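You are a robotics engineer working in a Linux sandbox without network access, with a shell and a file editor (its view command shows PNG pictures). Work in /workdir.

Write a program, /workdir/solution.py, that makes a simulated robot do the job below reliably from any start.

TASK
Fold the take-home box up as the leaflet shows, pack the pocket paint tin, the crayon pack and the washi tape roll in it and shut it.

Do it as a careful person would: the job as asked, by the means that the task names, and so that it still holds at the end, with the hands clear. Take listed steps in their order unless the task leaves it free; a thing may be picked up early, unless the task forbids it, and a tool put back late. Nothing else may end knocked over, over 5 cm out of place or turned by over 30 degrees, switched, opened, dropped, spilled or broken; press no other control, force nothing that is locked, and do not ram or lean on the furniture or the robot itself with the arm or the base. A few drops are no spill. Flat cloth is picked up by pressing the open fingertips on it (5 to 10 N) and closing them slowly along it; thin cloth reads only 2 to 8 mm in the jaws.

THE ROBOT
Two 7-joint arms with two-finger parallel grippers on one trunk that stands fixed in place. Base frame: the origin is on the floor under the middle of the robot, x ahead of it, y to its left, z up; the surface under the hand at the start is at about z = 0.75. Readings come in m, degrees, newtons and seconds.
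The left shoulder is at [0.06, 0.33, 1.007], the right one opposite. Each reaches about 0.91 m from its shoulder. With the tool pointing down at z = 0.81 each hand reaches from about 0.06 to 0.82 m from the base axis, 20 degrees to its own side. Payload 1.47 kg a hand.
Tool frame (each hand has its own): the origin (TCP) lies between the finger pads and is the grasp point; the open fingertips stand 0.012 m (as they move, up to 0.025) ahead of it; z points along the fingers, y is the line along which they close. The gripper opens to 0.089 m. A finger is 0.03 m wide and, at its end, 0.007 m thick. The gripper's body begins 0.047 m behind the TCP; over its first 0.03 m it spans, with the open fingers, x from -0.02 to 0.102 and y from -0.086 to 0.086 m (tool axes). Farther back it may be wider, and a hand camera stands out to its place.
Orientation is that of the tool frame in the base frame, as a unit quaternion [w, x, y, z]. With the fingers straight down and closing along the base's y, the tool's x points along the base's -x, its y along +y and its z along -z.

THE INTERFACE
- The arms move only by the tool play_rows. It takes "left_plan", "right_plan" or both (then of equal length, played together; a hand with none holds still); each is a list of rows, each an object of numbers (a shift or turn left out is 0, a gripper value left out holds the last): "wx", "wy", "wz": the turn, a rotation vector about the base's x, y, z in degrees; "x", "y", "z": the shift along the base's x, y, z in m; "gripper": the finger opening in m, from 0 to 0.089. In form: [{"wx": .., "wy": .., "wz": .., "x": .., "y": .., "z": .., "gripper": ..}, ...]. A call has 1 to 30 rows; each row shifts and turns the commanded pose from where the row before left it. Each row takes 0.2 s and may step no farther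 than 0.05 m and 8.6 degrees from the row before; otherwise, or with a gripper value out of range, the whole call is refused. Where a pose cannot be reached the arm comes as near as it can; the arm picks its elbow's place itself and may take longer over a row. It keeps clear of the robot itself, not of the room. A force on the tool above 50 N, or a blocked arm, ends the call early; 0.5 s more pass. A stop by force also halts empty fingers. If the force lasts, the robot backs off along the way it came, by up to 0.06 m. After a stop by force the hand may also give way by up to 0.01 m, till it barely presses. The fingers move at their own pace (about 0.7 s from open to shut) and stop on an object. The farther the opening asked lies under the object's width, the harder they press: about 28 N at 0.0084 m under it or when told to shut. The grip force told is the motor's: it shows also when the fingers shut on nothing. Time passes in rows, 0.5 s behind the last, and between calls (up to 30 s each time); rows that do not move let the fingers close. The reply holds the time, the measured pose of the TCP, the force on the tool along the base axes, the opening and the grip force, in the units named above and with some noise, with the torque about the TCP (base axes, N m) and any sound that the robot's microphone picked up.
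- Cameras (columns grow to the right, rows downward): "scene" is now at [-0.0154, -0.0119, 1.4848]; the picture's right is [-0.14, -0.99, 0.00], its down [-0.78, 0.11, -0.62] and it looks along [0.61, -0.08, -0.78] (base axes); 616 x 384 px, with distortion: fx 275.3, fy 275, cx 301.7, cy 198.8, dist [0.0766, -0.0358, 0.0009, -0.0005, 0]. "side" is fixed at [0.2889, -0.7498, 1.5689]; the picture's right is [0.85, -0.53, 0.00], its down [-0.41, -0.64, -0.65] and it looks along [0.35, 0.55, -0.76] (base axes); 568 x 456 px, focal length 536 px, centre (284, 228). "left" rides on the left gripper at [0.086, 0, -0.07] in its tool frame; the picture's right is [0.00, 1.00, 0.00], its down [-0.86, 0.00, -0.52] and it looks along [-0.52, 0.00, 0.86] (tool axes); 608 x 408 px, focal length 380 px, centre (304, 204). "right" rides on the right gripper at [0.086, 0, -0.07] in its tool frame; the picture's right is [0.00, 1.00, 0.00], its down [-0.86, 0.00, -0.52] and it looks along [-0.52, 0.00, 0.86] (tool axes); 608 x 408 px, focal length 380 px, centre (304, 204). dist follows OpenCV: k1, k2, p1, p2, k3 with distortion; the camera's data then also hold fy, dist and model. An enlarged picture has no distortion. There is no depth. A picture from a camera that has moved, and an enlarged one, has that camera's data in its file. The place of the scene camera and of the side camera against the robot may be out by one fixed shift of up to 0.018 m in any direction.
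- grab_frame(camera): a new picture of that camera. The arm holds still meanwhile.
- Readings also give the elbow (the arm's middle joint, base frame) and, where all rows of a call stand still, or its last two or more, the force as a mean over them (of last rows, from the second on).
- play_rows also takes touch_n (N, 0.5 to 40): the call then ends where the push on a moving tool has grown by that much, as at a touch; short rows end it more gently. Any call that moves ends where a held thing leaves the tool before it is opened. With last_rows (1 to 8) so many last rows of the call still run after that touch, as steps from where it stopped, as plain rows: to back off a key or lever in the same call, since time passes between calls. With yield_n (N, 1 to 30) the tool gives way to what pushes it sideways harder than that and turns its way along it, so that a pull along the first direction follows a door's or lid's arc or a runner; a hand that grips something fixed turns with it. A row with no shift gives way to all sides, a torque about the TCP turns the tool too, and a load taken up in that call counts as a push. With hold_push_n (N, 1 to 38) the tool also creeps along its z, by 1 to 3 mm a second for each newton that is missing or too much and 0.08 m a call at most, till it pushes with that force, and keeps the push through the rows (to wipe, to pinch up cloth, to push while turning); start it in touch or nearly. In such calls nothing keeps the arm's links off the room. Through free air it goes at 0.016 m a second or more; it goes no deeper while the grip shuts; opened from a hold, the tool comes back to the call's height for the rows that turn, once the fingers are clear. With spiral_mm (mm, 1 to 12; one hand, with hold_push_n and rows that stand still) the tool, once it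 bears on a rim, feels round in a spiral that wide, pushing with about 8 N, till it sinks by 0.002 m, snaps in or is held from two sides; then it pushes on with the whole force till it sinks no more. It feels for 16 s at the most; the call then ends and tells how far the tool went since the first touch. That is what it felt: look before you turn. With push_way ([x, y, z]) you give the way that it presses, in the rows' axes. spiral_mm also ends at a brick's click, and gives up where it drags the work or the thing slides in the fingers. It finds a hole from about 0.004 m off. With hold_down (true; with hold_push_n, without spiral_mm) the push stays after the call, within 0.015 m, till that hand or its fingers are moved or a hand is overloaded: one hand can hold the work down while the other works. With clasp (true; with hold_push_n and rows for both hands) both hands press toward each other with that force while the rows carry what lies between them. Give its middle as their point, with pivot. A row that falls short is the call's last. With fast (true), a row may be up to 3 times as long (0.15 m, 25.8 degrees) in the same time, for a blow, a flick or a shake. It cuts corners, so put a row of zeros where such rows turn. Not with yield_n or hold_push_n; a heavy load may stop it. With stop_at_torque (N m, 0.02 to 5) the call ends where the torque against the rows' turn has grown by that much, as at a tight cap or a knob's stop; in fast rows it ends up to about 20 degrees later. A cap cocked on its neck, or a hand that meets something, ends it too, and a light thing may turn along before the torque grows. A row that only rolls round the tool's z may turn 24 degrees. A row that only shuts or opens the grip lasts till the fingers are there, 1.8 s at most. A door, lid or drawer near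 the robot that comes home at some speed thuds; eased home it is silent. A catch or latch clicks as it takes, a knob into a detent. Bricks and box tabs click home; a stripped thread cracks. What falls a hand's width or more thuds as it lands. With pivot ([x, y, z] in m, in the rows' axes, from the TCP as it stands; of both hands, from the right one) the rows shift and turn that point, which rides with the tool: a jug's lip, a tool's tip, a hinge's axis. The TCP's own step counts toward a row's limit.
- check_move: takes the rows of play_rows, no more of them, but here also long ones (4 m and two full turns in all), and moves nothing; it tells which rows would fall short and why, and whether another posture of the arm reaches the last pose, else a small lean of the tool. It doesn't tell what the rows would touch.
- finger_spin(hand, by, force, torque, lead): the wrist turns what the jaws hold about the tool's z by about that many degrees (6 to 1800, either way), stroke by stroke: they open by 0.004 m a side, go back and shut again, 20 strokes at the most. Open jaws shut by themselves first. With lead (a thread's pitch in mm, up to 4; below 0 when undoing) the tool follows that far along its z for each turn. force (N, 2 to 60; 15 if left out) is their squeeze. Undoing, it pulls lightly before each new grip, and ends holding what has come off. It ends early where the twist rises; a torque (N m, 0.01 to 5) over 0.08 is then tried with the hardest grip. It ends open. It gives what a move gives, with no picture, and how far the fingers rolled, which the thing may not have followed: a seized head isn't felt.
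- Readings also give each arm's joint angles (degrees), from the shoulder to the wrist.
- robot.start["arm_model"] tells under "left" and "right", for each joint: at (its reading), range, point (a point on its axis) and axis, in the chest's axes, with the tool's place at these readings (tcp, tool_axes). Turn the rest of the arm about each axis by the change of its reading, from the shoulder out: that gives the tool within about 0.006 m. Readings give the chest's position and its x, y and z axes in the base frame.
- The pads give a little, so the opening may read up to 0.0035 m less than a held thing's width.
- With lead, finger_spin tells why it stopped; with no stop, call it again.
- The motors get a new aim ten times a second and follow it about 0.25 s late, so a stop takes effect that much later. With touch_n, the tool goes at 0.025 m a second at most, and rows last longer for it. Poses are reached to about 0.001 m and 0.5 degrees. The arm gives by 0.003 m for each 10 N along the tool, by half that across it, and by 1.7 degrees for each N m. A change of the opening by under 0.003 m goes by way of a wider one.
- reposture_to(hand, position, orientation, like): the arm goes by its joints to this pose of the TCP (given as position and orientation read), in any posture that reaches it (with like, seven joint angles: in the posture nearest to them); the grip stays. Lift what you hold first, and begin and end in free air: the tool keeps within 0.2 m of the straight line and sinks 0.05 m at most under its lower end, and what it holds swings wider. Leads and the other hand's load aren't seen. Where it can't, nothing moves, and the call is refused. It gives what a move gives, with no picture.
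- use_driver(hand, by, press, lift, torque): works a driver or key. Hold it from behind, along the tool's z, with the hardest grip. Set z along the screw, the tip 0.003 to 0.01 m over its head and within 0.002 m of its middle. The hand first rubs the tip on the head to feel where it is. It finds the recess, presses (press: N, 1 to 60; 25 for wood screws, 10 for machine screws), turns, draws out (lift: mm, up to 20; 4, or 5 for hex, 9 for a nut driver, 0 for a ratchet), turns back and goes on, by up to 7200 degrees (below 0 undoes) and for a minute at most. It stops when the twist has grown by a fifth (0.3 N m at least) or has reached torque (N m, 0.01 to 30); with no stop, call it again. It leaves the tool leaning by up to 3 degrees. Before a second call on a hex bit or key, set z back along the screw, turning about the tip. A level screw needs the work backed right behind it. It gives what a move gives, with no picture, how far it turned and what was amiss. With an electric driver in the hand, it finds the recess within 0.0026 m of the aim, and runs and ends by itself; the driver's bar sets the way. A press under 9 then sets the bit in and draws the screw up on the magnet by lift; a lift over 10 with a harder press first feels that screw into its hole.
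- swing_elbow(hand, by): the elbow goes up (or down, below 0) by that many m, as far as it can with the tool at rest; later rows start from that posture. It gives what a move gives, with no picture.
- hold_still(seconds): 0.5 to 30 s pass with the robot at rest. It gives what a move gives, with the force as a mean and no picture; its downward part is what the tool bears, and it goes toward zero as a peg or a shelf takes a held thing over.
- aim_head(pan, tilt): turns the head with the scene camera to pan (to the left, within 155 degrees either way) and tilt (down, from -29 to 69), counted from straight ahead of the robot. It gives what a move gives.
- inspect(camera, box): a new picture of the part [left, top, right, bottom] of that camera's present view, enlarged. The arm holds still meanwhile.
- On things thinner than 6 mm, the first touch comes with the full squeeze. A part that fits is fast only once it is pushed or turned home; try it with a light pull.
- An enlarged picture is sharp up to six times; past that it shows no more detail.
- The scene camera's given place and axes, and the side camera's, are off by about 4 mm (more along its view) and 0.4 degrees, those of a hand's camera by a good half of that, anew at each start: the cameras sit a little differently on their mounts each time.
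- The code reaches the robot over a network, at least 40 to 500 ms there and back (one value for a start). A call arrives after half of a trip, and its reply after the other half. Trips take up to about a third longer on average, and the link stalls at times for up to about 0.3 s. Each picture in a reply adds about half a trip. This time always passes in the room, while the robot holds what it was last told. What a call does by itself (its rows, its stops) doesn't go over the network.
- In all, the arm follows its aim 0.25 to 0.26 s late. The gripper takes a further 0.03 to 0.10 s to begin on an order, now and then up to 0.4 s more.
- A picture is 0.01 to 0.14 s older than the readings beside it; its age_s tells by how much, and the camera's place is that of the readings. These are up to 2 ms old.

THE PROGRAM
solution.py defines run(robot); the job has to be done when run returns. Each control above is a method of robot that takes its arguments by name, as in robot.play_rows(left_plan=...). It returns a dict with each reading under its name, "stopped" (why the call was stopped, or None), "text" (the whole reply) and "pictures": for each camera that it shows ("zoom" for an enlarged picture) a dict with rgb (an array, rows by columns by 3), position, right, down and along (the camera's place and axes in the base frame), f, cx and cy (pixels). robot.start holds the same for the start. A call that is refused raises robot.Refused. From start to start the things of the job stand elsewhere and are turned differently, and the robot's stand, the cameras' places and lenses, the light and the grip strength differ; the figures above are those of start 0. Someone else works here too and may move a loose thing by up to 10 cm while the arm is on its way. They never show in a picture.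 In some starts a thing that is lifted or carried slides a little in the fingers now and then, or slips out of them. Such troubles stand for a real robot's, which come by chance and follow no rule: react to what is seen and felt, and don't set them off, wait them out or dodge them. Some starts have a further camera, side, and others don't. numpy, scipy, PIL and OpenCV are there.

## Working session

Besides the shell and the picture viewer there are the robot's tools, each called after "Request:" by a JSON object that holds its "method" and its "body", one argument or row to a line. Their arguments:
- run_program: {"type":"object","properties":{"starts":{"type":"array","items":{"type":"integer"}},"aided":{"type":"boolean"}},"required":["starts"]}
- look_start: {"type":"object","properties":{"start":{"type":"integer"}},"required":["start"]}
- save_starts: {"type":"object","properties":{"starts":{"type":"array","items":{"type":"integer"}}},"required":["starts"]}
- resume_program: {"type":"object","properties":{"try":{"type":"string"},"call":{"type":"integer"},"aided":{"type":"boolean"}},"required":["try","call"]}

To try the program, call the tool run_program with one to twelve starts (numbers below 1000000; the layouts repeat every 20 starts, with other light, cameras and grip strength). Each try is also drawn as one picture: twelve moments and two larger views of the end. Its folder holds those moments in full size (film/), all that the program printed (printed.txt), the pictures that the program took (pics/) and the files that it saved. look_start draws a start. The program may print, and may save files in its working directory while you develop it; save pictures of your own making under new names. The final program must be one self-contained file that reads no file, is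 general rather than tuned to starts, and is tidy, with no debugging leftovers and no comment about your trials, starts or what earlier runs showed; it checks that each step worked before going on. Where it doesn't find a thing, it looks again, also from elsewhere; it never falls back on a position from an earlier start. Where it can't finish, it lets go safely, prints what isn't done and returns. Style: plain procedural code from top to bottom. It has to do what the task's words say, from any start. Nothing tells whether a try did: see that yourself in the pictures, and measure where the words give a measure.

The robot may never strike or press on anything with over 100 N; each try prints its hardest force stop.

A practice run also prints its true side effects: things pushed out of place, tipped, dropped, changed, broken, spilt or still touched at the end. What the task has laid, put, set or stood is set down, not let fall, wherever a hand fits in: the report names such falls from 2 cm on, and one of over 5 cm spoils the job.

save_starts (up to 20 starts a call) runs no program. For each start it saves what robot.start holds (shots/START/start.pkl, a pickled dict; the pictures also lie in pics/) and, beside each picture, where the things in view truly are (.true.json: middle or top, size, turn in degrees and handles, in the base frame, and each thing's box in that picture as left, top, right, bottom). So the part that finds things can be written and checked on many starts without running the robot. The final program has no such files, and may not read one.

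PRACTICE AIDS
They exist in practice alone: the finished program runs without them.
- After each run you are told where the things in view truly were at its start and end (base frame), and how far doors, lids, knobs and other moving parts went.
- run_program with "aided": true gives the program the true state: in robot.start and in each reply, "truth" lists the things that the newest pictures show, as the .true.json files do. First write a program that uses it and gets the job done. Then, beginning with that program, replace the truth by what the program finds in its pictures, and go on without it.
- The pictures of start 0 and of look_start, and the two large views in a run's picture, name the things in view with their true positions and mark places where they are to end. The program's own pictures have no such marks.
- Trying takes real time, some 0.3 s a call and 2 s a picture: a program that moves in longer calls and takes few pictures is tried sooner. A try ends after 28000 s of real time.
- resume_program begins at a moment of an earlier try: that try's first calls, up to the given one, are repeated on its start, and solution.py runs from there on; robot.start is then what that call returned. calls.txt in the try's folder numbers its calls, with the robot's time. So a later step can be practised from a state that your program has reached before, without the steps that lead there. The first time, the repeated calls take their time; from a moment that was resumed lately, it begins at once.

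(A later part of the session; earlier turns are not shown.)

Request:
{"method": "run_program", "body": {
  "starts": [17,7,16,12],
  "aided": true
}}

```text
start 17: the program ran to its end; ended at 730 s after 352 calls; force stops 0; side effects: none; picture: runs/057_start17/film.png
truly, at the start (base frame, m): take-home box middle [0.426, -0.091, 0.751], turned -176.0 degrees; pocket paint tin middle [0.6, 0.184, 0.759], turned 176.0 degrees; take-home box inside top [0.426, -0.093, 0.753], turned -176.0 degrees; crayon pack middle [0.458, 0.234, 0.759], turned 96.0 degrees; washi tape roll middle [0.328, 0.152, 0.759], turned -96.0 degrees; take-home box left side middle [0.534, -0.083, 0.751], turned to -0.0 degrees (shut 90.0, open 0.0); take-home box back wall middle [0.434, -0.204, 0.751], turned to -0.0 degrees (shut 90.0, open 0.0); take-home box front wall middle [0.418, 0.022, 0.751], turned to -0.0 degrees (shut 90.0, open 0.0); take-home box right side middle [0.318, -0.098, 0.751], turned to -0.0 degrees (shut 90.0, open 0.0); take-home box left back ear middle [0.542, -0.196, 0.751], turned to 0.0 degrees (shut 90.0, open 0.0); take-home box left front ear middle [0.526, 0.029, 0.751], turned to -0.0 degrees (shut 90.0, open 0.0); take-home box wall top middle [0.416, 0.052, 0.751], turned to -0.0 degrees (shut 90.0, open 0.0); take-home box right back ear middle [0.326, -0.211, 0.751], turned to 0.0 degrees (shut 90.0, open 0.0); take-home box inner wall middle [0.414, 0.081, 0.751], turned to -0.0 degrees (shut 90.0, open 0.0); take-home box right front ear middle [0.311, 0.014, 0.751], turned to -0.0 degrees (shut 90.0, open 0.0); box leaflet middle [0.721, -0.187, 0.883], turned -88.0 degrees
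truly, at the end (base frame, m): take-home box middle [0.392, -0.155, 0.751], turned 174.0 degrees; pocket paint tin middle [0.361, -0.19, 0.762], turned -96.0 degrees; take-home box inside top [0.392, -0.157, 0.753], turned 174.0 degrees; crayon pack middle [0.421, -0.186, 0.762], turned 84.0 degrees; washi tape roll middle [0.378, -0.113, 0.762], turned -152.0 degrees; take-home box back wall middle [0.384, -0.242, 0.778], turned to 87.6 degrees (shut 90.0, open 0.0); take-home box right back ear middle [0.332, -0.233, 0.778], turned to 89.5 degrees (shut 90.0, open 0.0); take-home box left back ear middle [0.436, -0.243, 0.778], turned to 89.5 degrees (shut 90.0, open 0.0); take-home box lid middle [0.391, -0.162, 0.804], turned to 92.6 degrees (shut 90.0, open 0.0); folded painting t-shirt middle [0.639, 0.575, 0.781], turned -89.0 degrees; take-home box right lid wing middle [0.314, -0.151, 0.784], turned to 88.0 degrees (shut 90.0, open 0.0); take-home box right side middle [0.311, -0.147, 0.778], turned to 89.3 degrees (shut 90.0, open 0.0); folded painting t-shirt middle [0.642, 0.58, 0.76], turned -91.0 degrees; take-home box left lid wing middle [0.469, -0.166, 0.784], turned to 89.0 degrees (shut 90.0, open 0.0)
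truly, parts that move: take-home box left side turns from 90 (shut) to 0 (open) degrees: -0 at the start, -0 to 159.3 on the way, 89.3 at the end; take-home box back wall turns from 90 (shut) to 0 (open) degrees: -0 at the start, -0.1 to 90.5 on the way, 87.6 at the end; take-home box front wall turns from 90 (shut) to 0 (open) degrees: -0 at the start, -0 to 92.3 on the way, 89.5 at the end; take-home box right side turns from 90 (shut) to 0 (open) degrees: -0 at the start, -0 to 159.4 on the way, 89.3 at the end; take-home box left back ear turns from 90 (shut) to 0 (open) degrees: 0 at the start, -72 to 162.8 on the way, 89.5 at the end; take-home box left front ear turns from 90 (shut) to 0 (open) degrees: -0 at the start, -72 to 152.5 on the way, 89.6 at the end; take-home box wall top turns from 90 (shut) to 0 (open) degrees: -0 at the start, -0 to 102.5 on the way, 90.6 at the end; take-home box right back ear turns from 90 (shut) to 0 (open) degrees: 0 at the start, -71.7 to 163.2 on the way, 89.5 at the end
93,3.6) e(-0.7,-0.4,-0.2) sN=19/19
  L54 (428,-92,4.8) e(-0.8,-0.3,-0.1) sN=82/84 efN=-34/-34 ebN=-34/-34
#3 slide the box within reach @54 t=104
  L60 (425,-90,5.2) e(-1.1,-0.2,-0.0)
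  L71 (388,-150,-5.3) e(-0.7,-0.2,-0.3)
#4 fold the far side @71 t=134
  L72 (388,-150,-5.3) e(-0.6,-0.2,-0.3)
  L77 (389,-151,-5.4) e(-0.9,-0.6,-0.2)
  L86 (389,-151,-5.5) e(-0.9,-0.6,-0.3) sF=19/20
  L97 (389,-151,-5.6) e(-1.0,-0.3,-0.2) sF=87/85 efF=-43/-34 !efF=-43/-34 ebF=-35/-34
#5 fold the back ears @97 t=189
  L100 (389,-151,-5.6) e(-1.0,-0.4,-0.3) efF=-34/-34
  L107 (389,-152,-5.5) e(-1.2,-0.7,-0.2) ebN=84/84
  L113 (388,-152,-6.1) e(-0.9,-0.6,-0.3) ebF=87/87
#6 fold the front ears @117 t=235
  L123 (388,-152,-6.1) e(-1.1,-0.2,-0.1)
  L128 (388,-152,-6.1) e(-1.1,-0.6,-0.3)
  L135 (389,-152,-6.5) e(-1.0,-0.6,-0.1) efN=78/79
  L141 (388,-150,-5.0) e(-0.7,-0.6,-0.2) efF=79/78
#7 fold and lock the front wall @145 t=297
  L148 (388,-149,-5.0) e(-1.1,-0.5,-0.2)
  L158 (388,-150,-4.9) e(-1.6,-0.7,-0.1) A=3/1 B=4/12 !B=4/12 C=4/0 sF=85/84
  L163 (389,-154,-5.4) e(-1.3,-1.0,-0.1) A=20/17 B=27/51 !B=27/51 C=26/4 !C=26/4
  L167 (390,-154,-5.7) e(-1.2,-0.8,-0.1) A=46/45 B=26/47 !B=26/47 !C=25/3 sF=81/80 sN=79/80
foot pinch 9.1 [-2.2  2.4  6.3]
seat [] [-1.9 81.9 55.8]
seat [] [-1.8 81.7 55.4]
  L188 (389,-152,-5.6) e(-1.2,-0.6,-0.2) A=90/90 B=92/91 C=87/88 sF=90/89 sN=88/89 efF=90/90 efN=90/90
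#8 raise the back wall @188 t=385
  L194 (389,-152,-5.6) e(-1.1,-0.2,-0.1)
  L200 (389,-152,-5.6) e(-1.5,-0.3,-0.1)
  L206 (390,-152,-5.4) e(-1.2,-0.2,-0.2) lid=5
  L219 (390,-157,-5.6) e(-1.3,-0.8,-0.1) bk=26/26
#9 fold the near wing @219 t=455
  L221 (390,-156,-5.7) e(-1.5,-0.6,-0.1)
  L230 (390,-157,-5.9) e(-1.5,-0.8,-0.3) wN=66/66
wing pinch 14.6 3.0
  L242 (391,-156,-5.2) e(-1.6,-0.9,0.0) bk=28/27 wN=86
#10 fold the far wing @242 t=507
  L244 (391,-156,-5.2) e(-1.4,-0.9,-0.0)
  L254 (391,-156,-5.6) e(-1.8,-0.9,-0.1) wF=66/64
wing pinch 14.0 3.6
  L266 (391,-156,-5.7) e(-1.9,-1.0,-0.1) wF=91
#11 fold the flap @266 t=557
  L267 (391,-156,-5.7) e(-1.8,-0.9,-0.1)
  L278 (391,-156,-5.7) e(-1.5,-0.5,-0.2) fl=58/57
#12 pack the items @278 t=579
  L288 (391,-156,-5.7) e(-1.3,-0.3,-0.3) lid=6/7 wF=90/90 wN=86/87
#13 shut the lid @328 t=674
  L329 (391,-156,-5.6) e(-0.8,-0.5,-0.2)
  L335 (391,-156,-5.7) e(-0.8,-0.5,-0.1) ebF=87/90 ebN=85/90 bk=90/90 lid=65/65
  L352 (391,-156,-5.8) e(-0.8,-1.3,-0.4) efF=86 efN=97 ebN=82/90 !ebN=82/90 bk=88/88 lid=92/93 fl=87
The box is folded, packed and shut.

start 7: the program ran to its end; ended at 482 s after 268 calls; force stops 0; side effects: none; picture: runs/057_start7/film.png
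truly, at the start (base frame, m): take-home box middle [0.469, -0.135, 0.751], turned 164.0 degrees; pocket paint tin middle [0.474, 0.206, 0.759], turned 72.0 degrees; take-home box inside top [0.469, -0.136, 0.753], turned 164.0 degrees; crayon pack middle [0.673, 0.22, 0.759], turned 165.0 degrees; washi tape roll middle [0.373, 0.112, 0.759], turned 45.0 degrees; take-home box front wall middle [0.501, -0.026, 0.751], turned to -0.0 degrees (shut 90.0, open 0.0); take-home box right side middle [0.365, -0.105, 0.751], turned to -0.0 degrees (shut 90.0, open 0.0); take-home box wall top middle [0.509, 0.003, 0.751], turned to -0.0 degrees (shut 90.0, open 0.0); take-home box right front ear middle [0.397, 0.003, 0.751], turned to -0.0 degrees (shut 90.0, open 0.0); take-home box left side middle [0.573, -0.165, 0.751], turned to -0.0 degrees (shut 90.0, open 0.0); take-home box inner wall middle [0.517, 0.031, 0.751], turned to -0.0 degrees (shut 90.0, open 0.0); take-home box back wall middle [0.438, -0.244, 0.751], turned to -0.0 degrees (shut 90.0, open 0.0); take-home box left front ear middle [0.604, -0.057, 0.751], turned to -0.0 degrees (shut 90.0, open 0.0); take-home box right back ear middle [0.334, -0.213, 0.751], turned to 0.0 degrees (shut 90.0, open 0.0); take-home box left back ear middle [0.542, -0.273, 0.751], turned to 0.0 degrees (shut 90.0, open 0.0); take-home box lid middle [0.408, -0.347, 0.751], turned to 0.0 degrees (shut 90.0, open 0.0)
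truly, at the end (base frame, m): take-home box middle [0.442, -0.124, 0.751], turned 174.0 degrees; pocket paint tin middle [0.474, 0.206, 0.759], turned 72.0 degrees; take-home box inside top [0.441, -0.125, 0.753], turned 174.0 degrees; crayon pack middle [0.673, 0.22, 0.759], turned 165.0 degrees; washi tape roll middle [0.354, 0.15, 0.759], turned 45.0 degrees; take-home box lid flap middle [0.414, -0.402, 0.889], turned to -1.4 degrees (shut 90.0, open 0.0); take-home box right lid wing middle [0.333, -0.305, 0.84], turned to 49.0 degrees (shut 90.0, open 0.0); take-home box lid middle [0.422, -0.321, 0.825], turned to 12.6 degrees (shut 90.0, open 0.0); take-home box left lid wing middle [0.519, -0.333, 0.828], turned to 0.0 degrees (shut 90.0, open 0.0); take-home box back wall middle [0.431, -0.234, 0.763], turned to 25.9 degrees (shut 90.0, open 0.0); take-home box right back ear middle [0.378, -0.201, 0.782], turned to 89.8 degrees (shut 90.0, open 0.0); take-home box left back ear middle [0.488, -0.213, 0.781], turned to 88.0 degrees (shut 90.0, open 0.0)
truly, parts that move: take-home box front wall turns from 90 (shut) to 0 (open) degrees: -0 at the start, -0 to 92.3 on the way, 43.6 at the end; take-home box right side turns from 90 (shut) to 0 (open) degrees: -0 at the start, -0 to 159 on the way, 82.4 at the end; take-home box wall top turns from 90 (shut) to 0 (open) degrees: -0 at the start, -0 to 106.4 on the way, 55.2 at the end; take-home box right front ear turns from 90 (shut) to 0 (open) degrees: -0 at the start, -70.9 to 152.7 on the way, 78.9 at the end; take-home box left side turns from 90 (shut) to 0 (open) degrees: -0 at the start, -0 to 160.2 on the way, 84.5 at the end; take-home box inner wall turns from 90 (shut) to 0 (open) degrees: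 -0 at the start, -0 to 54.4 on the way, 26 at the end; take-home box back wall turns from 90 (shut) to 0 (open) degrees: -0 at the start, -0 to 41.4 on the way, 25.9 at the end; take-home box left front ear turns from 90 (shut) to 0 (open) degrees: -0 at the start, -74.8 to 160.8 on the way, 81 at the end
#0 find the blank @0 t=0
#1 make room @25 t=40
  work [ 440. -120.   -5.]
#2 fold the near side @45 t=64
  L46 (469,-136,-16.3) e(-0.2,-1.0,-0.3)
  L52 (469,-137,-16.5) e(-0.3,-1.2,-0.1)
  L59 (469,-137,-16.4) e(-0.4,-1.5,-0.3) sN=18/18
  L69 (471,-136,-15.2) e(-0.5,-1.3,-0.3) sN=80/82 efN=-33/-33 ebN=-32/-33
#3 slide the box within reach @69 t=112
  L75 (468,-133,-14.9) e(-0.9,-1.3,0.0)
  L86 (438,-119,-5.3) e(-0.4,-0.6,-0.1)
#4 fold the far side @86 t=138
  L87 (438,-119,-5.3) e(-0.5,-0.7,-0.1)
  L93 (440,-122,-5.5) e(-0.8,-1.1,-0.1)
  L102 (440,-122,-5.6) e(-0.7,-1.3,-0.2) sF=19/20
  L113 (440,-122,-5.7) e(-1.1,-1.1,-0.1) sF=85/84 efF=-34/-35 ebF=-35/-35
#5 fold the back ears @113 t=190
  L116 (440,-121,-5.7) e(-1.0,-1.1,-0.1)
  L124 (440,-122,-5.2) e(-0.7,-1.2,-0.2) ebN=92/90
  L131 (439,-123,-6.5) e(-0.8,-1.0,-0.1) ebF=89/88
#6 fold the front ears @135 t=226
  L141 (438,-123,-6.4) e(-0.6,-0.8,-0.2)
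  L146 (439,-123,-6.4) e(-1.0,-1.1,-0.1)
  L153 (440,-122,-6.9) e(-0.7,-1.0,-0.1) efN=76/78
  L159 (439,-120,-5.5) e(-0.9,-1.1,-0.2) efF=79/80
#7 fold and lock the front wall @163 t=280
  L167 (439,-120,-5.5) e(-0.9,-1.1,-0.2)
  L175 (439,-121,-5.4) e(-1.1,-1.6,-0.1) A=3/1 B=7/13 C=6/4
  L180 (439,-124,-6.3) e(-1.4,-1.2,-0.1) A=18/15 B=28/49 !B=28/49 C=28/7 !C=28/7
  L184 (441,-125,-7.0) e(-1.3,-1.2,0.0) A=44/43 B=32/55 !B=32/55 C=31/6 !C=31/6 sF=82/81 sN=78/79
foot pinch 49.0 [3.1 0.4 7.4]
seat [] [-0.1 75.4 57.2]
seat [] [-0.  73.7 56.9]
  L206 (441,-123,-7.1) e(-0.8,-1.0,-0.2) A=90/50 !A=90/50 B=92/55 !B=92/55 C=87/26 !C=87/26 sF=86/85 sN=81/83 efF=87/83 efN=85/81
#8 raise the back wall @206 t=360
  L212 (439,-123,-7.0) e(-0.6,-0.6,-0.3) A=49 B=56 C=26 efF=84 efN=83
  L217 (440,-126,-7.1) e(-0.7,-0.9,-0.3) A=43/43 B=56/78 !B=56/78 C=26/32 efF=88/80 !efF=88/80 efN=83/80
  L225 (441,-125,-7.2) e(-0.9,-1.3,-0.2) B=78/79 efF=80/80 lid=8
  L238 (441,-127,-6.8) e(-0.9,-1.2,-0.2) sN=83/84 efN=84/82 bk=27/26 lid=8/10
#9 fold the near wing @238 t=425
  L239 (441,-127,-6.8) e(-1.1,-1.1,-0.2)
  L248 (441,-127,-6.9) e(-1.2,-1.1,-0.2) wN=63/65
wing pinch 11.700000000000001 1.7
  L262 (443,-127,-6.0) e(-0.8,-0.8,-0.3) lid=11/13 wN=49
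Could not fold the near wing: the near wing does not stand square.
#9 fold the near wing @268 t=482
dev stop

start 16: the program ran to its end; ended at 214 s after 116 calls; force stops 0; side effects: none; picture: runs/057_start16/film.png
truly, at the start (base frame, m): take-home box middle [0.397, -0.087, 0.751], turned 158.0 degrees; pocket paint tin middle [0.412, 0.322, 0.759], turned -126.0 degrees; take-home box inside top [0.397, -0.089, 0.753], turned 158.0 degrees; crayon pack middle [0.562, 0.312, 0.759], turned 35.0 degrees; washi tape roll middle [0.351, 0.167, 0.759], turned -43.0 degrees; take-home box left side middle [0.498, -0.128, 0.751], turned to -0.0 degrees (shut 90.0, open 0.0); take-home box front wall middle [0.439, 0.018, 0.751], turned to -0.0 degrees (shut 90.0, open 0.0); take-home box left front ear middle [0.539, -0.023, 0.751], turned to -0.0 degrees (shut 90.0, open 0.0); take-home box wall top middle [0.451, 0.046, 0.751], turned to -0.0 degrees (shut 90.0, open 0.0); take-home box inner wall middle [0.462, 0.073, 0.751], turned to -0.0 degrees (shut 90.0, open 0.0); take-home box right side middle [0.297, -0.047, 0.751], turned to -0.0 degrees (shut 90.0, open 0.0); take-home box right front ear middle [0.339, 0.057, 0.751], turned to -0.0 degrees (shut 90.0, open 0.0); take-home box back wall middle [0.355, -0.192, 0.751], turned to -0.0 degrees (shut 90.0, open 0.0); take-home box left back ear middle [0.456, -0.232, 0.751], turned to 0.0 degrees (shut 90.0, open 0.0); box leaflet middle [0.721, -0.158, 0.883], turned -92.0 degrees; take-home box right back ear middle [0.255, -0.151, 0.751], turned to 0.0 degrees (shut 90.0, open 0.0)
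truly, at the end (base frame, m): take-home box middle [0.421, -0.124, 0.751], turned 166.0 degrees; pocket paint tin middle [0.412, 0.322, 0.759], turned -126.0 degrees; take-home box inside top [0.421, -0.125, 0.753], turned 166.0 degrees; crayon pack middle [0.562, 0.312, 0.759], turned 35.0 degrees; washi tape roll middle [0.351, 0.167, 0.759], turned -43.0 degrees; take-home box lid flap middle [0.341, -0.438, 0.752], turned to 0.0 degrees (shut 90.0, open 0.0); take-home box lid middle [0.367, -0.338, 0.752], turned to -0.0 degrees (shut 90.0, open 0.0); take-home box left lid wing middle [0.46, -0.366, 0.752], turned to 0.1 degrees (shut 90.0, open 0.0); take-home box right lid wing middle [0.271, -0.317, 0.752], turned to 0.0 degrees (shut 90.0, open 0.0); take-home box right back ear middle [0.338, -0.205, 0.781], turned to 57.2 degrees (shut 90.0, open 0.0); take-home box left back ear middle [0.492, -0.254, 0.775], turned to -30.4 degrees (shut 90.0, open 0.0); take-home box back wall middle [0.393, -0.234, 0.752], turned to 0.0 degrees (shut 90.0, open 0.0)
truly, parts that move: take-home box left side turns from 90 (shut) to 0 (open) degrees: -0 at the start, -0 to 158.2 on the way, 81.4 at the end; take-home box front wall turns from 90 (shut) to 0 (open) degrees: -0 at the start, -0 to 0.2 on the way, 0.1 at the end; take-home box left front ear turns from 90 (shut) to 0 (open) degrees: -0 at the start, -66.3 to -0 on the way, -31.2 at the end; take-home box wall top turns from 90 (shut) to 0 (open) degrees: -0 at the start, -0 to -0 on the way, -0 at the end; take-home box inner wall turns from 90 (shut) to 0 (open) degrees: -0 at the start, -0 to -0 on the way, -0 at the end; take-home box right side turns from 90 (shut) to 0 (open) degrees: -0 at the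 start, -0 to 159.9 on the way, 82.8 at the end; take-home box right front ear turns from 90 (shut) to 0 (open) degrees: -0 at the start, -73.5 to -0 on the way, -34.2 at the end; take-home box back wall turns from 90 (shut) to 0 (open) degrees: -0 at the start, -0 to 0.1 on the way, 0 at the end
#0 find the blank @0 t=0
#1 make room @25 t=42
  work [ 400. -150.   -5.]
#2 fold the near side @29 t=42
  L30 (398,-87,-21.9) e(1.1,1.0,-0.2)
  L36 (399,-88,-22.0) e(0.7,1.0,-0.0)
  L43 (399,-88,-21.9) e(0.8,0.7,-0.2) sN=18/19
  L53 (399,-88,-21.5) e(0.4,0.9,-0.0) sN=81/83 efN=-34/-34 ebN=-33/-34
#3 slide the box within reach @53 t=95
  L59 (398,-87,-21.4) e(0.4,1.0,0.1)
  L70 (402,-150,-5.1) e(1.0,0.7,0.0)
#4 fold the far side @70 t=124
  L71 (402,-150,-5.1) e(1.1,0.8,-0.0)
  L76 (404,-152,-5.4) e(1.4,1.0,-0.0)
  L86 (404,-152,-5.5) e(1.0,0.9,-0.2) sF=19/19
  L96 (404,-152,-5.6) e(1.1,0.7,-0.1) sF=83/82 efF=-34/-32 ebF=-33/-32
#5 fold the back ears @96 t=177
  L99 (404,-152,-5.6) e(1.1,0.9,-0.1)
  L107 (423,-123,-14.4) e(0.6,1.0,-0.0) ebF=-31 ebN=-24/57 !ebN=-24/57
Could not fold the back ears: the near back ear did not stay in.
#5 fold the back ears @116 t=214
dev stop

start 12: the program ran to its end; ended at 102 s after 52 calls; force stops 1, the hardest at 50 N; side effects: none; picture: runs/057_start12/film.png
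truly, at the start (base frame, m): take-home box middle [0.452, -0.082, 0.751], turned -166.0 degrees; pocket paint tin middle [0.487, 0.203, 0.759], turned 154.0 degrees; take-home box inside top [0.453, -0.084, 0.753], turned -166.0 degrees; crayon pack middle [0.686, 0.113, 0.759], turned -118.0 degrees; washi tape roll middle [0.363, 0.16, 0.759], turned -82.0 degrees; take-home box back wall middle [0.481, -0.192, 0.751], turned to -0.0 degrees (shut 90.0, open 0.0); take-home box right back ear middle [0.376, -0.218, 0.751], turned to 0.0 degrees (shut 90.0, open 0.0); take-home box right side middle [0.348, -0.109, 0.751], turned to -0.0 degrees (shut 90.0, open 0.0); take-home box inner wall middle [0.409, 0.085, 0.751], turned to -0.0 degrees (shut 90.0, open 0.0); take-home box lid middle [0.508, -0.296, 0.751], turned to 0.0 degrees (shut 90.0, open 0.0); take-home box left back ear middle [0.585, -0.164, 0.751], turned to 0.0 degrees (shut 90.0, open 0.0); take-home box right lid wing middle [0.414, -0.324, 0.751], turned to 0.0 degrees (shut 90.0, open 0.0); take-home box wall top middle [0.417, 0.057, 0.751], turned to -0.0 degrees (shut 90.0, open 0.0); take-home box left side middle [0.557, -0.055, 0.751], turned to -0.0 degrees (shut 90.0, open 0.0); take-home box left front ear middle [0.529, 0.054, 0.751], turned to -0.0 degrees (shut 90.0, open 0.0); take-home box front wall middle [0.424, 0.028, 0.751], turned to -0.0 degrees (shut 90.0, open 0.0)
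truly, at the end (base frame, m): take-home box middle [0.459, -0.082, 0.751], turned -165.0 degrees; pocket paint tin middle [0.487, 0.203, 0.759], turned 154.0 degrees; take-home box inside top [0.459, -0.084, 0.753], turned -165.0 degrees; crayon pack middle [0.686, 0.113, 0.759], turned -118.0 degrees; washi tape roll middle [0.363, 0.16, 0.759], turned -82.0 degrees; take-home box right lid wing middle [0.422, -0.324, 0.752], turned to 0.0 degrees (shut 90.0, open 0.0); take-home box lid flap middle [0.542, -0.396, 0.751], turned to 0.0 degrees (shut 90.0, open 0.0); take-home box lid middle [0.516, -0.296, 0.751], turned to -0.0 degrees (shut 90.0, open 0.0); take-home box right back ear middle [0.383, -0.219, 0.752], turned to 0.2 degrees (shut 90.0, open 0.0)
truly, parts that move: take-home box back wall turns from 90 (shut) to 0 (open) degrees: -0 at the start, -0 to -0 on the way, 0 at the end; take-home box right back ear turns from 90 (shut) to 0 (open) degrees: 0 at the start, 0 to 0.2 on the way, 0.2 at the end; take-home box right side turns from 90 (shut) to 0 (open) degrees: -0 at the start, -0 to 0.5 on the way, 0.5 at the end; take-home box inner wall turns from 90 (shut) to 0 (open) degrees: -0 at the start, -0 to -0 on the way, -0 at the end; take-home box lid turns from 90 (shut) to 0 (open) degrees: 0 at the start, 0 to 0 on the way, -0 at the end; take-home box left back ear turns from 90 (shut) to 0 (open) degrees: 0 at the start, 0 to 0.1 on the way, 0.1 at the end; take-home box right lid wing turns from 90 (shut) to 0 (open) degrees: 0 at the start, 0 to 0 on the way, 0 at the end; take-home box wall top turns from 90 (shut) to 0 (open) degrees: -0 at the start, -0 to -0 on the way, -0 at the end
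#0 find the blank @0 t=0
#1 make room @25 t=48
  work [ 440. -130.   -5.]
#2 fold the near side @29 t=48
  L30 (453,-81,14.4) e(0.9,0.7,-0.3)
  L36 (454,-83,14.3) e(0.5,0.2,-0.1)
  STOP 42 stopped in row 4 (left hand): the force on the tool passed its limit at 50 N (the readings are from after the 
Could not fold the near side: the right hand could not go on: stopped in row 4 (left hand): the force on the tool passed its limit at 50 N (the readings are from after the stop); the commanded pose is now the measured one.
#2 fold the near side @52 t=102
dev stop
```

View /workdir/runs/057_start17/film.png

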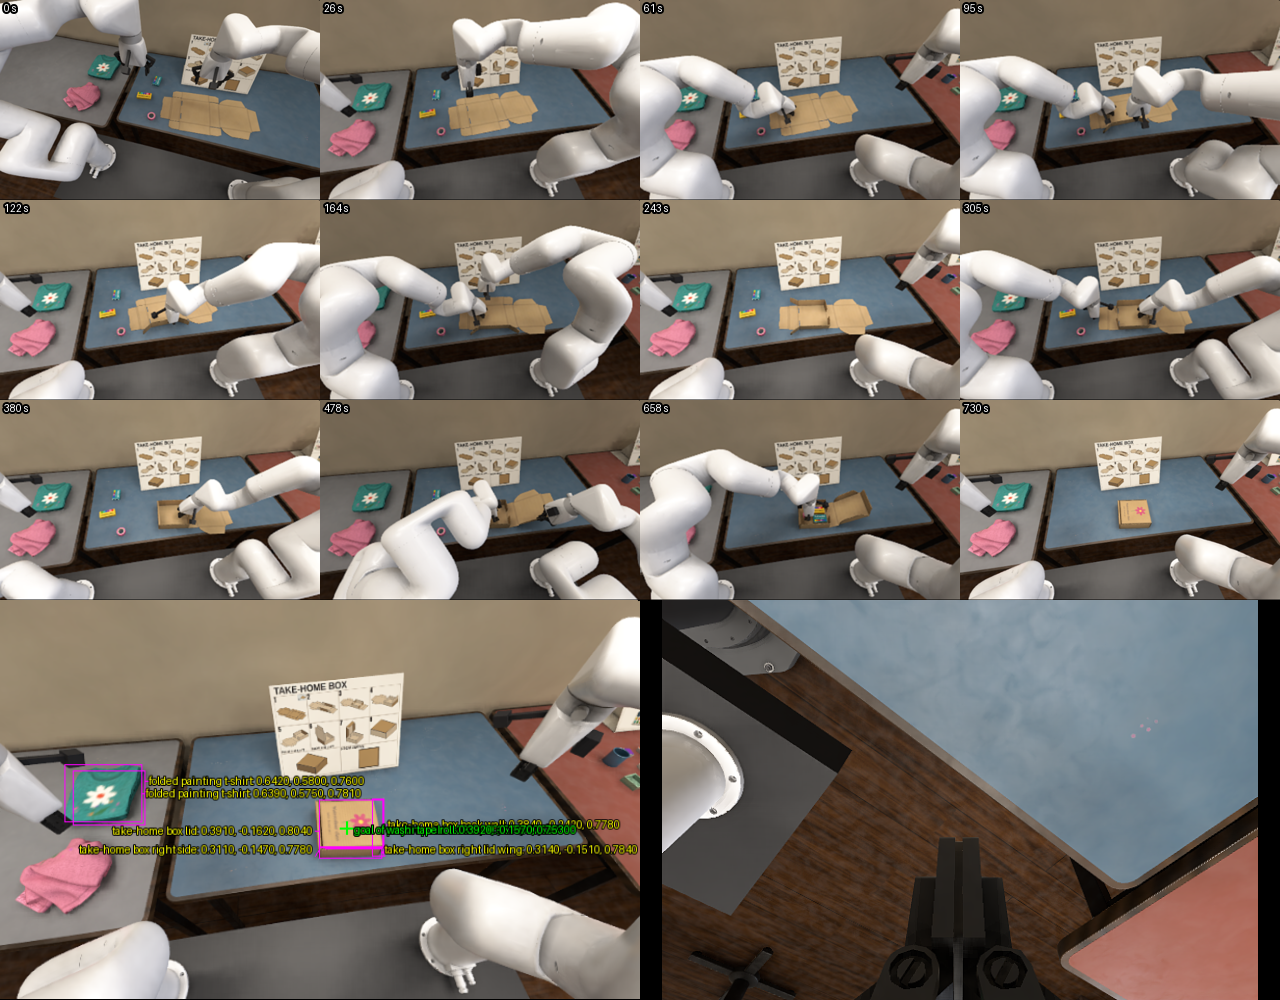

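```bash
cd /workdir; dev/tr 057_start12 31 43; echo; dev/tr 057_start16 98 106; echo; dev/tr 057_start7 181 200 | sed 's/ R\[.*//' ; echo;  dev/tr 057_start17 164 183 | sed 's/ R\[.*//'
```

```text
31 hold.approach:235 L[2.3 48.2 11.5] F[-1 1 0] g0.2/22
32 fold_side.hold:266 L[1.9 48.8 5 ] F[-0 -1 -1] g0.2/23  row 1 (left hand): the force on the tool changed 
33 hold.press:241 L[2.5 47.7 3.2] F[-8 10 30] g0.2/23
34 brace.press:241 L[2.5 47.8 3.2] F[1 2 27] g0.2/22
35 brace.press:241 L[2.5 47.7 3.3] F[6 -1 27] g0.2/22
38 fold_side.prise:826 R[-150 34.7 0.9] F[-9 0 4] g0.0/22 L[1.4 49.4 3.2] F[4 -1 27] g0.2/22
39 fold_side.prise:832 R[-150.1 34.7 0.8] F[-13 -1 5] g0.0/22 L[1.4 49.4 3.2] F[5 -1 28] g0.2/23
40 fold_side.prise:832 R[-150 34.7 0.9] F[-15 -3 8] g0.0/22 L[1.5 49.4 3.2] F[3 -0 26] g0.2/23
41 fold_side.prise:832 R[-150 34.7 0.9] F[-15 -0 5] g0.0/22 L[1.5 49.4 3.2] F[5 -1 27] g0.2/22
42 fold_side.prise:837 R[-148.2 34.4 5.9] F[0 -0 1] g0.0/23  row 4 (left hand): the force on the tool passed i

98 brace.press:241 L[-0.8 50 3.6] F[1 -1 15] g0.0/18
100 fold_ears.approach:235 R[0.4 -190.1 132.6] F[0 0 0] g50.1/0 L[-0.8 49.8 3.6] F[1 -1 14] g0.0/18
101 fold_ears.fold_ear:904 R[-142.6 -105.1 24 ] F[-0 -0 0] g10.1/0 L[-0.8 49.8 3.6] F[-0 -1 14] g0.0/18
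102 fold_ears.fold_ear:905 R[-62.3 -56.5 20.3] F[-6 -11 2] g51.2/3 L[1.5 56 3.7] F[3 6 13] g0.0/18
103 fold_ears.fold_ear:906 R[-68.2 -54.9 19 ] F[-3 -2 1] g17.2/2 L[1.4 54.9 3.6] F[2 5 14] g0.0/18  row 3 (right hand): the held thing left the tool;
104 fold_ears.fold_ear:906 R[-73.4 -54 21.3] F[1 -4 -1] g17.2/1 L[1.3 54.9 3.6] F[1 5 14] g0.0/18
105 fold_ears.fold_ear:907 R[-57.8 -104.3 22.6] F[-1 0 1] g50.6/0 L[1.3 54.8 3.6] F[2 5 14] g0.0/18
106 fold_ears.fold_ear:908 R[-1.6 -190.6 131.1] F[-0 1 -0] g50.6/0 L[1.3 54.7 3.6] F[2 4 14] g0.0/18

181 fold_front:957 L[2.8 142.3 6.9] F[-4 18 6] g0.0/16
182 fold_front:958 L[2.4 94.1 46.8] F[-0 2 8] g0.0/17
183 fold_front:960 L[-1.1 150.2 44.6] F[-1 -1 -1] g0.0/17
185 fold_front:962 L[-2.4 153.1 53.7] F[-0 0 -0] g35.9/0
186 fold_front:963 L[-0.4 92.6 58.3] F[-0 1 0] g35.9/0
187 fold_front:964 L[-0.4 66.8 49.6] F[-9 5 30] g46.1/18
188 fold_front:966 L[1.7 72.8 15.3] F[1 6 11] g50.3/7
189 fold_front:968 L[1.7 73.2 15.3] F[0 4 11] g50.3/7
190 fold_front:968 L[1.8 75.4 15.1] F[1 1 10] g49.9/6
191 fold_front:968 L[1.9 79.5 14.4] F[3 -1 9] g49.9/5
192 fold_front:968 L[2 82.8 13.7] F[1 -0 10] g49.9/5
193 fold_front:969 L[1.8 81.5 11 ] F[3 0 7] g49.9/5
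194 fold_front.grip:188 L[1.8 81.4 10.8] F[3 0 7] g49.0/4
195 fold_front:972 L[1 82.9 11.3] F[2 -1 5] g47.6/5
196 fold_front:973 L[0.2 78.5 55.4] F[0 1 12] g30.1/8
197 fold_front:973 L[-1 79.3 64.2] F[-3 2 5] g7.6/21
198 fold_front:974 L[-0.5 77.9 65.3] F[-0 1 1] g0.1/17
199 fold_front.press:241 L[-0.1 75.4 57.2] F[-5 5 21] g0.1/15
200 fold_front.press:241 L[-0 73.7 56.9] F[-9 5 29] g0.1/16

164 fold_front:957 L[-2.8 132.1 7.3] F[-0 1 -0] g0.1/17
165 fold_front:958 L[-1.7 96.2 43.8] F[-0 3 1] g0.1/18
166 fold_front:960 L[-2.5 150.7 46.5] F[0 0 0] g0.1/18
168 fold_front:962 L[-1.1 154.2 55.5] F[0 -0 0] g36.3/0
169 fold_front:963 L[-1.9 94.1 59.2] F[1 0 1] g36.3/0
170 fold_front:964 L[-1.3 69.3 49 ] F[-7 8 29] g39.1/15
171 fold_front:966 L[-0.4 71.6 8.7] F[0 -1 1] g36.4/1
172 fold_front:968 L[-0.4 75.2 6.5] F[-2 2 1] g27.9/3
173 fold_front:968 L[-0.4 77.7 6.7] F[1 -1 -0] g23.9/8
174 fold_front:968 L[-0.9 81.8 7.2] F[3 -3 0] g17.0/12
175 fold_front:968 L[-1 85.9 7.4] F[2 -2 1] g9.1/12
176 fold_front:969 L[-1 85.9 7.3] F[-1 3 6] g9.1/13
177 fold_front.grip:188 L[-1 85.9 7.3] F[-2 2 6] g9.1/12
178 fold_front:972 L[-0.3 84 6.5] F[-0 -0 0] g21.4/0
179 fold_front:973 L[-1.9 83.5 66 ] F[-0 0 0] g0.0/18
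180 fold_front:974 L[-2.1 83.2 57.1] F[0 1 1] g0.0/17
181 fold_front.press:241 L[-1.9 81.9 55.8] F[-4 8 21] g0.0/16
182 fold_front.press:241 L[-1.8 81.7 55.4] F[-6 11 31] g0.0/17
```

```bash
cd /workdir; grep -h heard runs/057_start*/trace.txt | cut -c1-200; cat runs/057_start12/stops.txt | tail -22 | cut -c1-250; ls runs/057_start12/film runs/057_start7/film | tr '\n' ' '; grep "^18[5-9] \|^19[0-9] " runs/057_start7/calls.txt | tr '\n' ';'; sed -n 25,70p dev/s2.py | cut -c1-200
```

```text
180 t368 _run_code.fold_front:974 L[-2.1 83.2 57.1] F[0. 1. 1.] g0.0/17 R[  0.1 -38.6   3.2] F[ 0. -4. 24.] g0.0/16 STOP stopped in row 1 (left hand): the force on the tool changed heard: click, click
left_position: [0.4409, -0.0236, 0.7764]
left_orientation: [0.036, -0.125, 0.966, -0.224]
left_contact_force: [-0.7, 0.8, 2.5]
left_wrist_torque: [-0.05, 0.03, 0.01]
left_grip_width: 0.0002
left_gripper_force: 0.1
left_joint angles: [26.7, 21.9, 18.1, 131.5, 54.0, 8.1, -175.4]
left_elbow: [0.1916, 0.2442, 1.2613]
right_position: [0.3036, -0.0853, 0.7801]
right_orientation: [-0.031, -0.126, 0.991, -0.008]
right_contact_force: [0.4, 0.0, 1.0]
right_wrist_torque: [-0.02, 0.03, -0.01]
right_grip_width: 0.0
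right_gripper_force: 22.7
right_joint angles: [53.0, 0.9, -8.3, 151.7, 3.0, 30.8, -152.4]
right_elbow: [0.0985, -0.2889, 1.2979]
right joints allow a turn about the tool's z of: [320.0, -20.0]
chest position: [0.0, -0.0002, 1.0071]
chest axes: [[1.0, -0.0001, 0.0], [0.0001, 1.0, 0.0], [0.0, 0.0, 1.0]]
head pan, tilt: [-8.0, 55.1]
stops so far: 1, the hardest at 50 N
stopped in row 4 (left hand): the force on the tool passed its limit at 50 N (the readings are from after the stop); the commanded pose is now the measured one
runs/057_start12/film: 00_0s.png 01_16s.png 02_22s.png 03_33s.png 04_39s.png 05_50s.png 06_52s.png 07_64s.png 08_73s.png 09_88s.png 10_94s.png 11_102s.png  runs/057_start7/film: 00_0s.png 01_23s.png 02_41s.png 03_64s.png 04_90s.png 05_120s.png 06_157s.png 07_199s.png 08_257s.png 09_327s.png 10_408s.png 11_482s.png 185 323.9 s play_rows;186 327.2 s play_rows;187 330.0 s play_rows;188 332.3 s play_rows;189 333.3 s play_rows;190 334.2 s play_rows;191 335.2 s play_rows;192 336.1 s play_rows;193 337.1 s play_rows;194 337.8 s play_rows;195 343.8 s play_rows;196 344.8 s play_rows;197 346.8 s play_rows;198 347.6 s play_rows;199 349.2 s play_rows;    path(h,[Q(182,8,35)]+[arc(a,35,91) for a in (12,20,30)]+[arc(40,30,91),arc(50,20,91),arc(60,10,91),arc(68,0,91)],step=0.008); sh(h,'68')
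def crease():
    h='left'
    path(h,[Q(115,68,0)],step=0.004); sh(h,'c1')
    path(h,[Q(110,51,0)],step=0.004); sh(h,'c2')
    path(h,[Q(135,65,10),Q(175,60,30)],step=0.01); sh(h,'released')
def raise_():
    h='left'
    path(h,[Q(165,25,35),Q(150,7,35),Q(132,7,35)],step=0.012)
    path(h,[arc(a,l,44) for a,l in ((15,35),(30,35),(45,35),(60,30),(75,20))]+[Q(93,42,15)],step=0.006); sh(h,'up')
    path(h,[Q(150,45,35)],step=0.012); sh(h,'released')
def roll():
    h='left'
    path(h,[Q(140,66,45,0.036)],step=0.02)
    path(h,[arc(a,l,69,0.036) for a,l in ((66,50),(76,50),(86,50),(96,46))],step=0.006); sh(h,'96')
    def V(yi,zi,zo,yo=88):
        return Q(yi,zi,np.degrees(np.arctan2(zi-zo,yo-yi)),np.hypot(zi-zo,yo-yi)/1000)
    path(h,[Q(60,67,42,0.036)],step=0.005); sh(h,'A90')
    path(h,[V(54,60,39)],step=0.004); sh(h,'85')
    path(h,[V(52,50,33)],step=0.004); sh(h,'100')
    path(h,[V(57,37,28)],step=0.004); sh(h,'130')
    path(h,[V(62,32,27),V(66.5,29,26)],step=0.003); sh(h,'155')
    path(h,[V(72,26,25)],step=0.003); grip(h,0.016); sh(h,'168')
    path(h,[Q(80,24,0,0.006)],step=0.003); grip(h,0.006); sh(h,'180')
    path(h,[Q(72,24,0,0.022)],step=0.005); sh(h,'opened')
```

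```bash
cd /workdir; grep -l "^130" runs/*/printed.txt | tr '\n' ' '; for f in $(grep -l "^130" runs/*/printed.txt | tail -2); do echo $f; grep "^96\|^A90\|^85\|^100\|^130\|^155\|^168\|^180\|^foot\|^g[0-9]\|^d[0-9]" $f | cut -c1-210; done; sed -n 1,13p dev/s2.py | cut -c1-220; sed -n 71,110p dev/s2.py | cut -c1-200; grep -n "def roll" -A25 dev/s4.py dev/s3.py | cut -c1-200
```

```text
runs/009_start18/printed.txt runs/034_start17/printed.txt runs/035_start17/printed.txt runs/034_start17/printed.txt
A90 [-0. 75. 57.] F [1. 2. 1.] g 0.036  A=5 B=40 C=97 sF=84 sN=85 efF=80 efN=80 ebF=80 ebN=81 [0.438, -0.082, 0.751] -168.0 0
85 [-0. 73. 50.] F [-0. -1. -0.] g 0.0397  A=1 B=20 C=54 sF=84 sN=85 efF=80 efN=80 ebF=80 ebN=81 [0.438, -0.082, 0.751] -168.0 0
100 [-1. 71. 42.] F [ 0. -0. -0.] g 0.0397  A=1 B=20 C=54 sF=84 sN=85 efF=80 efN=80 ebF=80 ebN=81 [0.438, -0.082, 0.751] -168.0 0
130 [-1. 73. 34.] F [ 1.  1. -0.] g 0.0324  A=1 B=20 C=54 sF=84 sN=85 efF=80 efN=80 ebF=80 ebN=81 [0.438, -0.082, 0.751] -168.0 0
155 [-1. 78. 28.] F [ 1.  0. -0.] g 0.0215  A=1 B=20 C=54 sF=84 sN=85 efF=80 efN=80 ebF=80 ebN=81 [0.438, -0.082, 0.751] -168.0 0
168 [-1. 81. 26.] F [ 0.  0. -1.] g 0.0156  A=1 B=20 C=54 sF=84 sN=85 efF=80 efN=80 ebF=80 ebN=81 [0.438, -0.082, 0.751] -168.0 0
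180 [-1. 85. 26.] F [-0. -0.  0.] g 0.0052  A=1 B=20 C=54 sF=84 sN=85 efF=80 efN=80 ebF=80 ebN=81 [0.438, -0.082, 0.751] -168.0 0
runs/035_start17/printed.txt
96 [-1. 92. 56.] F [1. 1. 2.] g 0.0359  A=72 B=67 C=5 sF=80 sN=80 efF=86 efN=85 ebF=80 ebN=81 [0.439, -0.084, 0.751] -169.0 0
A90 [-2. 74. 54.] F [-1.  0.  1.] g 0.0359  A=86 B=67 C=6 sF=81 sN=81 efF=100 efN=100 ebF=80 ebN=81 [0.439, -0.084, 0.751] -169.0 0
85 [-2. 71. 50.] F [-2.  0.  4.] g 0.041  A=91 B=72 C=9 sF=84 sN=84 efF=107 efN=107 ebF=80 ebN=81 [0.439, -0.084, 0.751] -169.0 0
100 [-2. 70. 45.] F [-3.  2.  8.] g 0.0418  A=91 B=81 C=14 sF=89 sN=89 efF=106 efN=106 ebF=80 ebN=81 [0.439, -0.084, 0.751] -169.0 0
130 [-1. 72. 35.] F [ 0. -1.  4.] g 0.0327  A=90 B=98 C=26 sF=91 sN=91 efF=91 efN=91 ebF=80 ebN=81 [0.439, -0.084, 0.751] -169.0 0
155 [-1. 75. 29.] F [-1. -3.  5.] g 0.022  A=90 B=98 C=54 sF=91 sN=91 efF=90 efN=90 ebF=80 ebN=81 [0.439, -0.084, 0.751] -169.0 0
168 [-0. 77. 29.] F [-2. -6.  5.] g 0.0186  A=89 B=98 C=61 sF=91 sN=91 efF=90 efN=90 ebF=80 ebN=81 [0.439, -0.084, 0.751] -169.0 0
180 [-0. 78. 29.] F [-1. -7.  9.] g 0.0186  A=89 B=97 C=63 sF=91 sN=91 efF=90 efN=90 ebF=80 ebN=81 [0.439, -0.083, 0.751] -169.0 0
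def short(s=''):
    k={'front wall':'A','wall top':'B','inner wall':'C','left side':'sF','right side':'sN','left front ear':'efF','right front ear':'efN','left back ear':'ebF','right back ear':'ebN','back wall':'bk','lid':'lid','left li
    seen=[t['name'].replace('take-home box ','') for t in S.last]
    b=S.truth['take-home box']
    print(s,' '.join(f"{v}={S.truth[n]['now']:.0f}" for n,v in k.items() if n in seen and abs(S.truth[n]['now'])>0.5),b['centre'],b['yaw'],b['tilt'])
def sh(h,txt,cam='scene'):
    print(txt,tipB(h).round(0),'F',(force(h)@S.B).round(0),'g',S.r[h+'_grip_width'],end=' ')
    look(cam,W(0,40,40),0.16); short()
def Q(y,z,l,g=0.0):
    R=rx(-l)@DOWN; return tip(0,y+g*500*cd(l),z-g*500*sd(l),R,g)+(g,)
def arc(a,l,r,g=0.0): return Q(86.6+r*cd(a),r*sd(a)+1.5,l,g)
def front():
    h='left'
```

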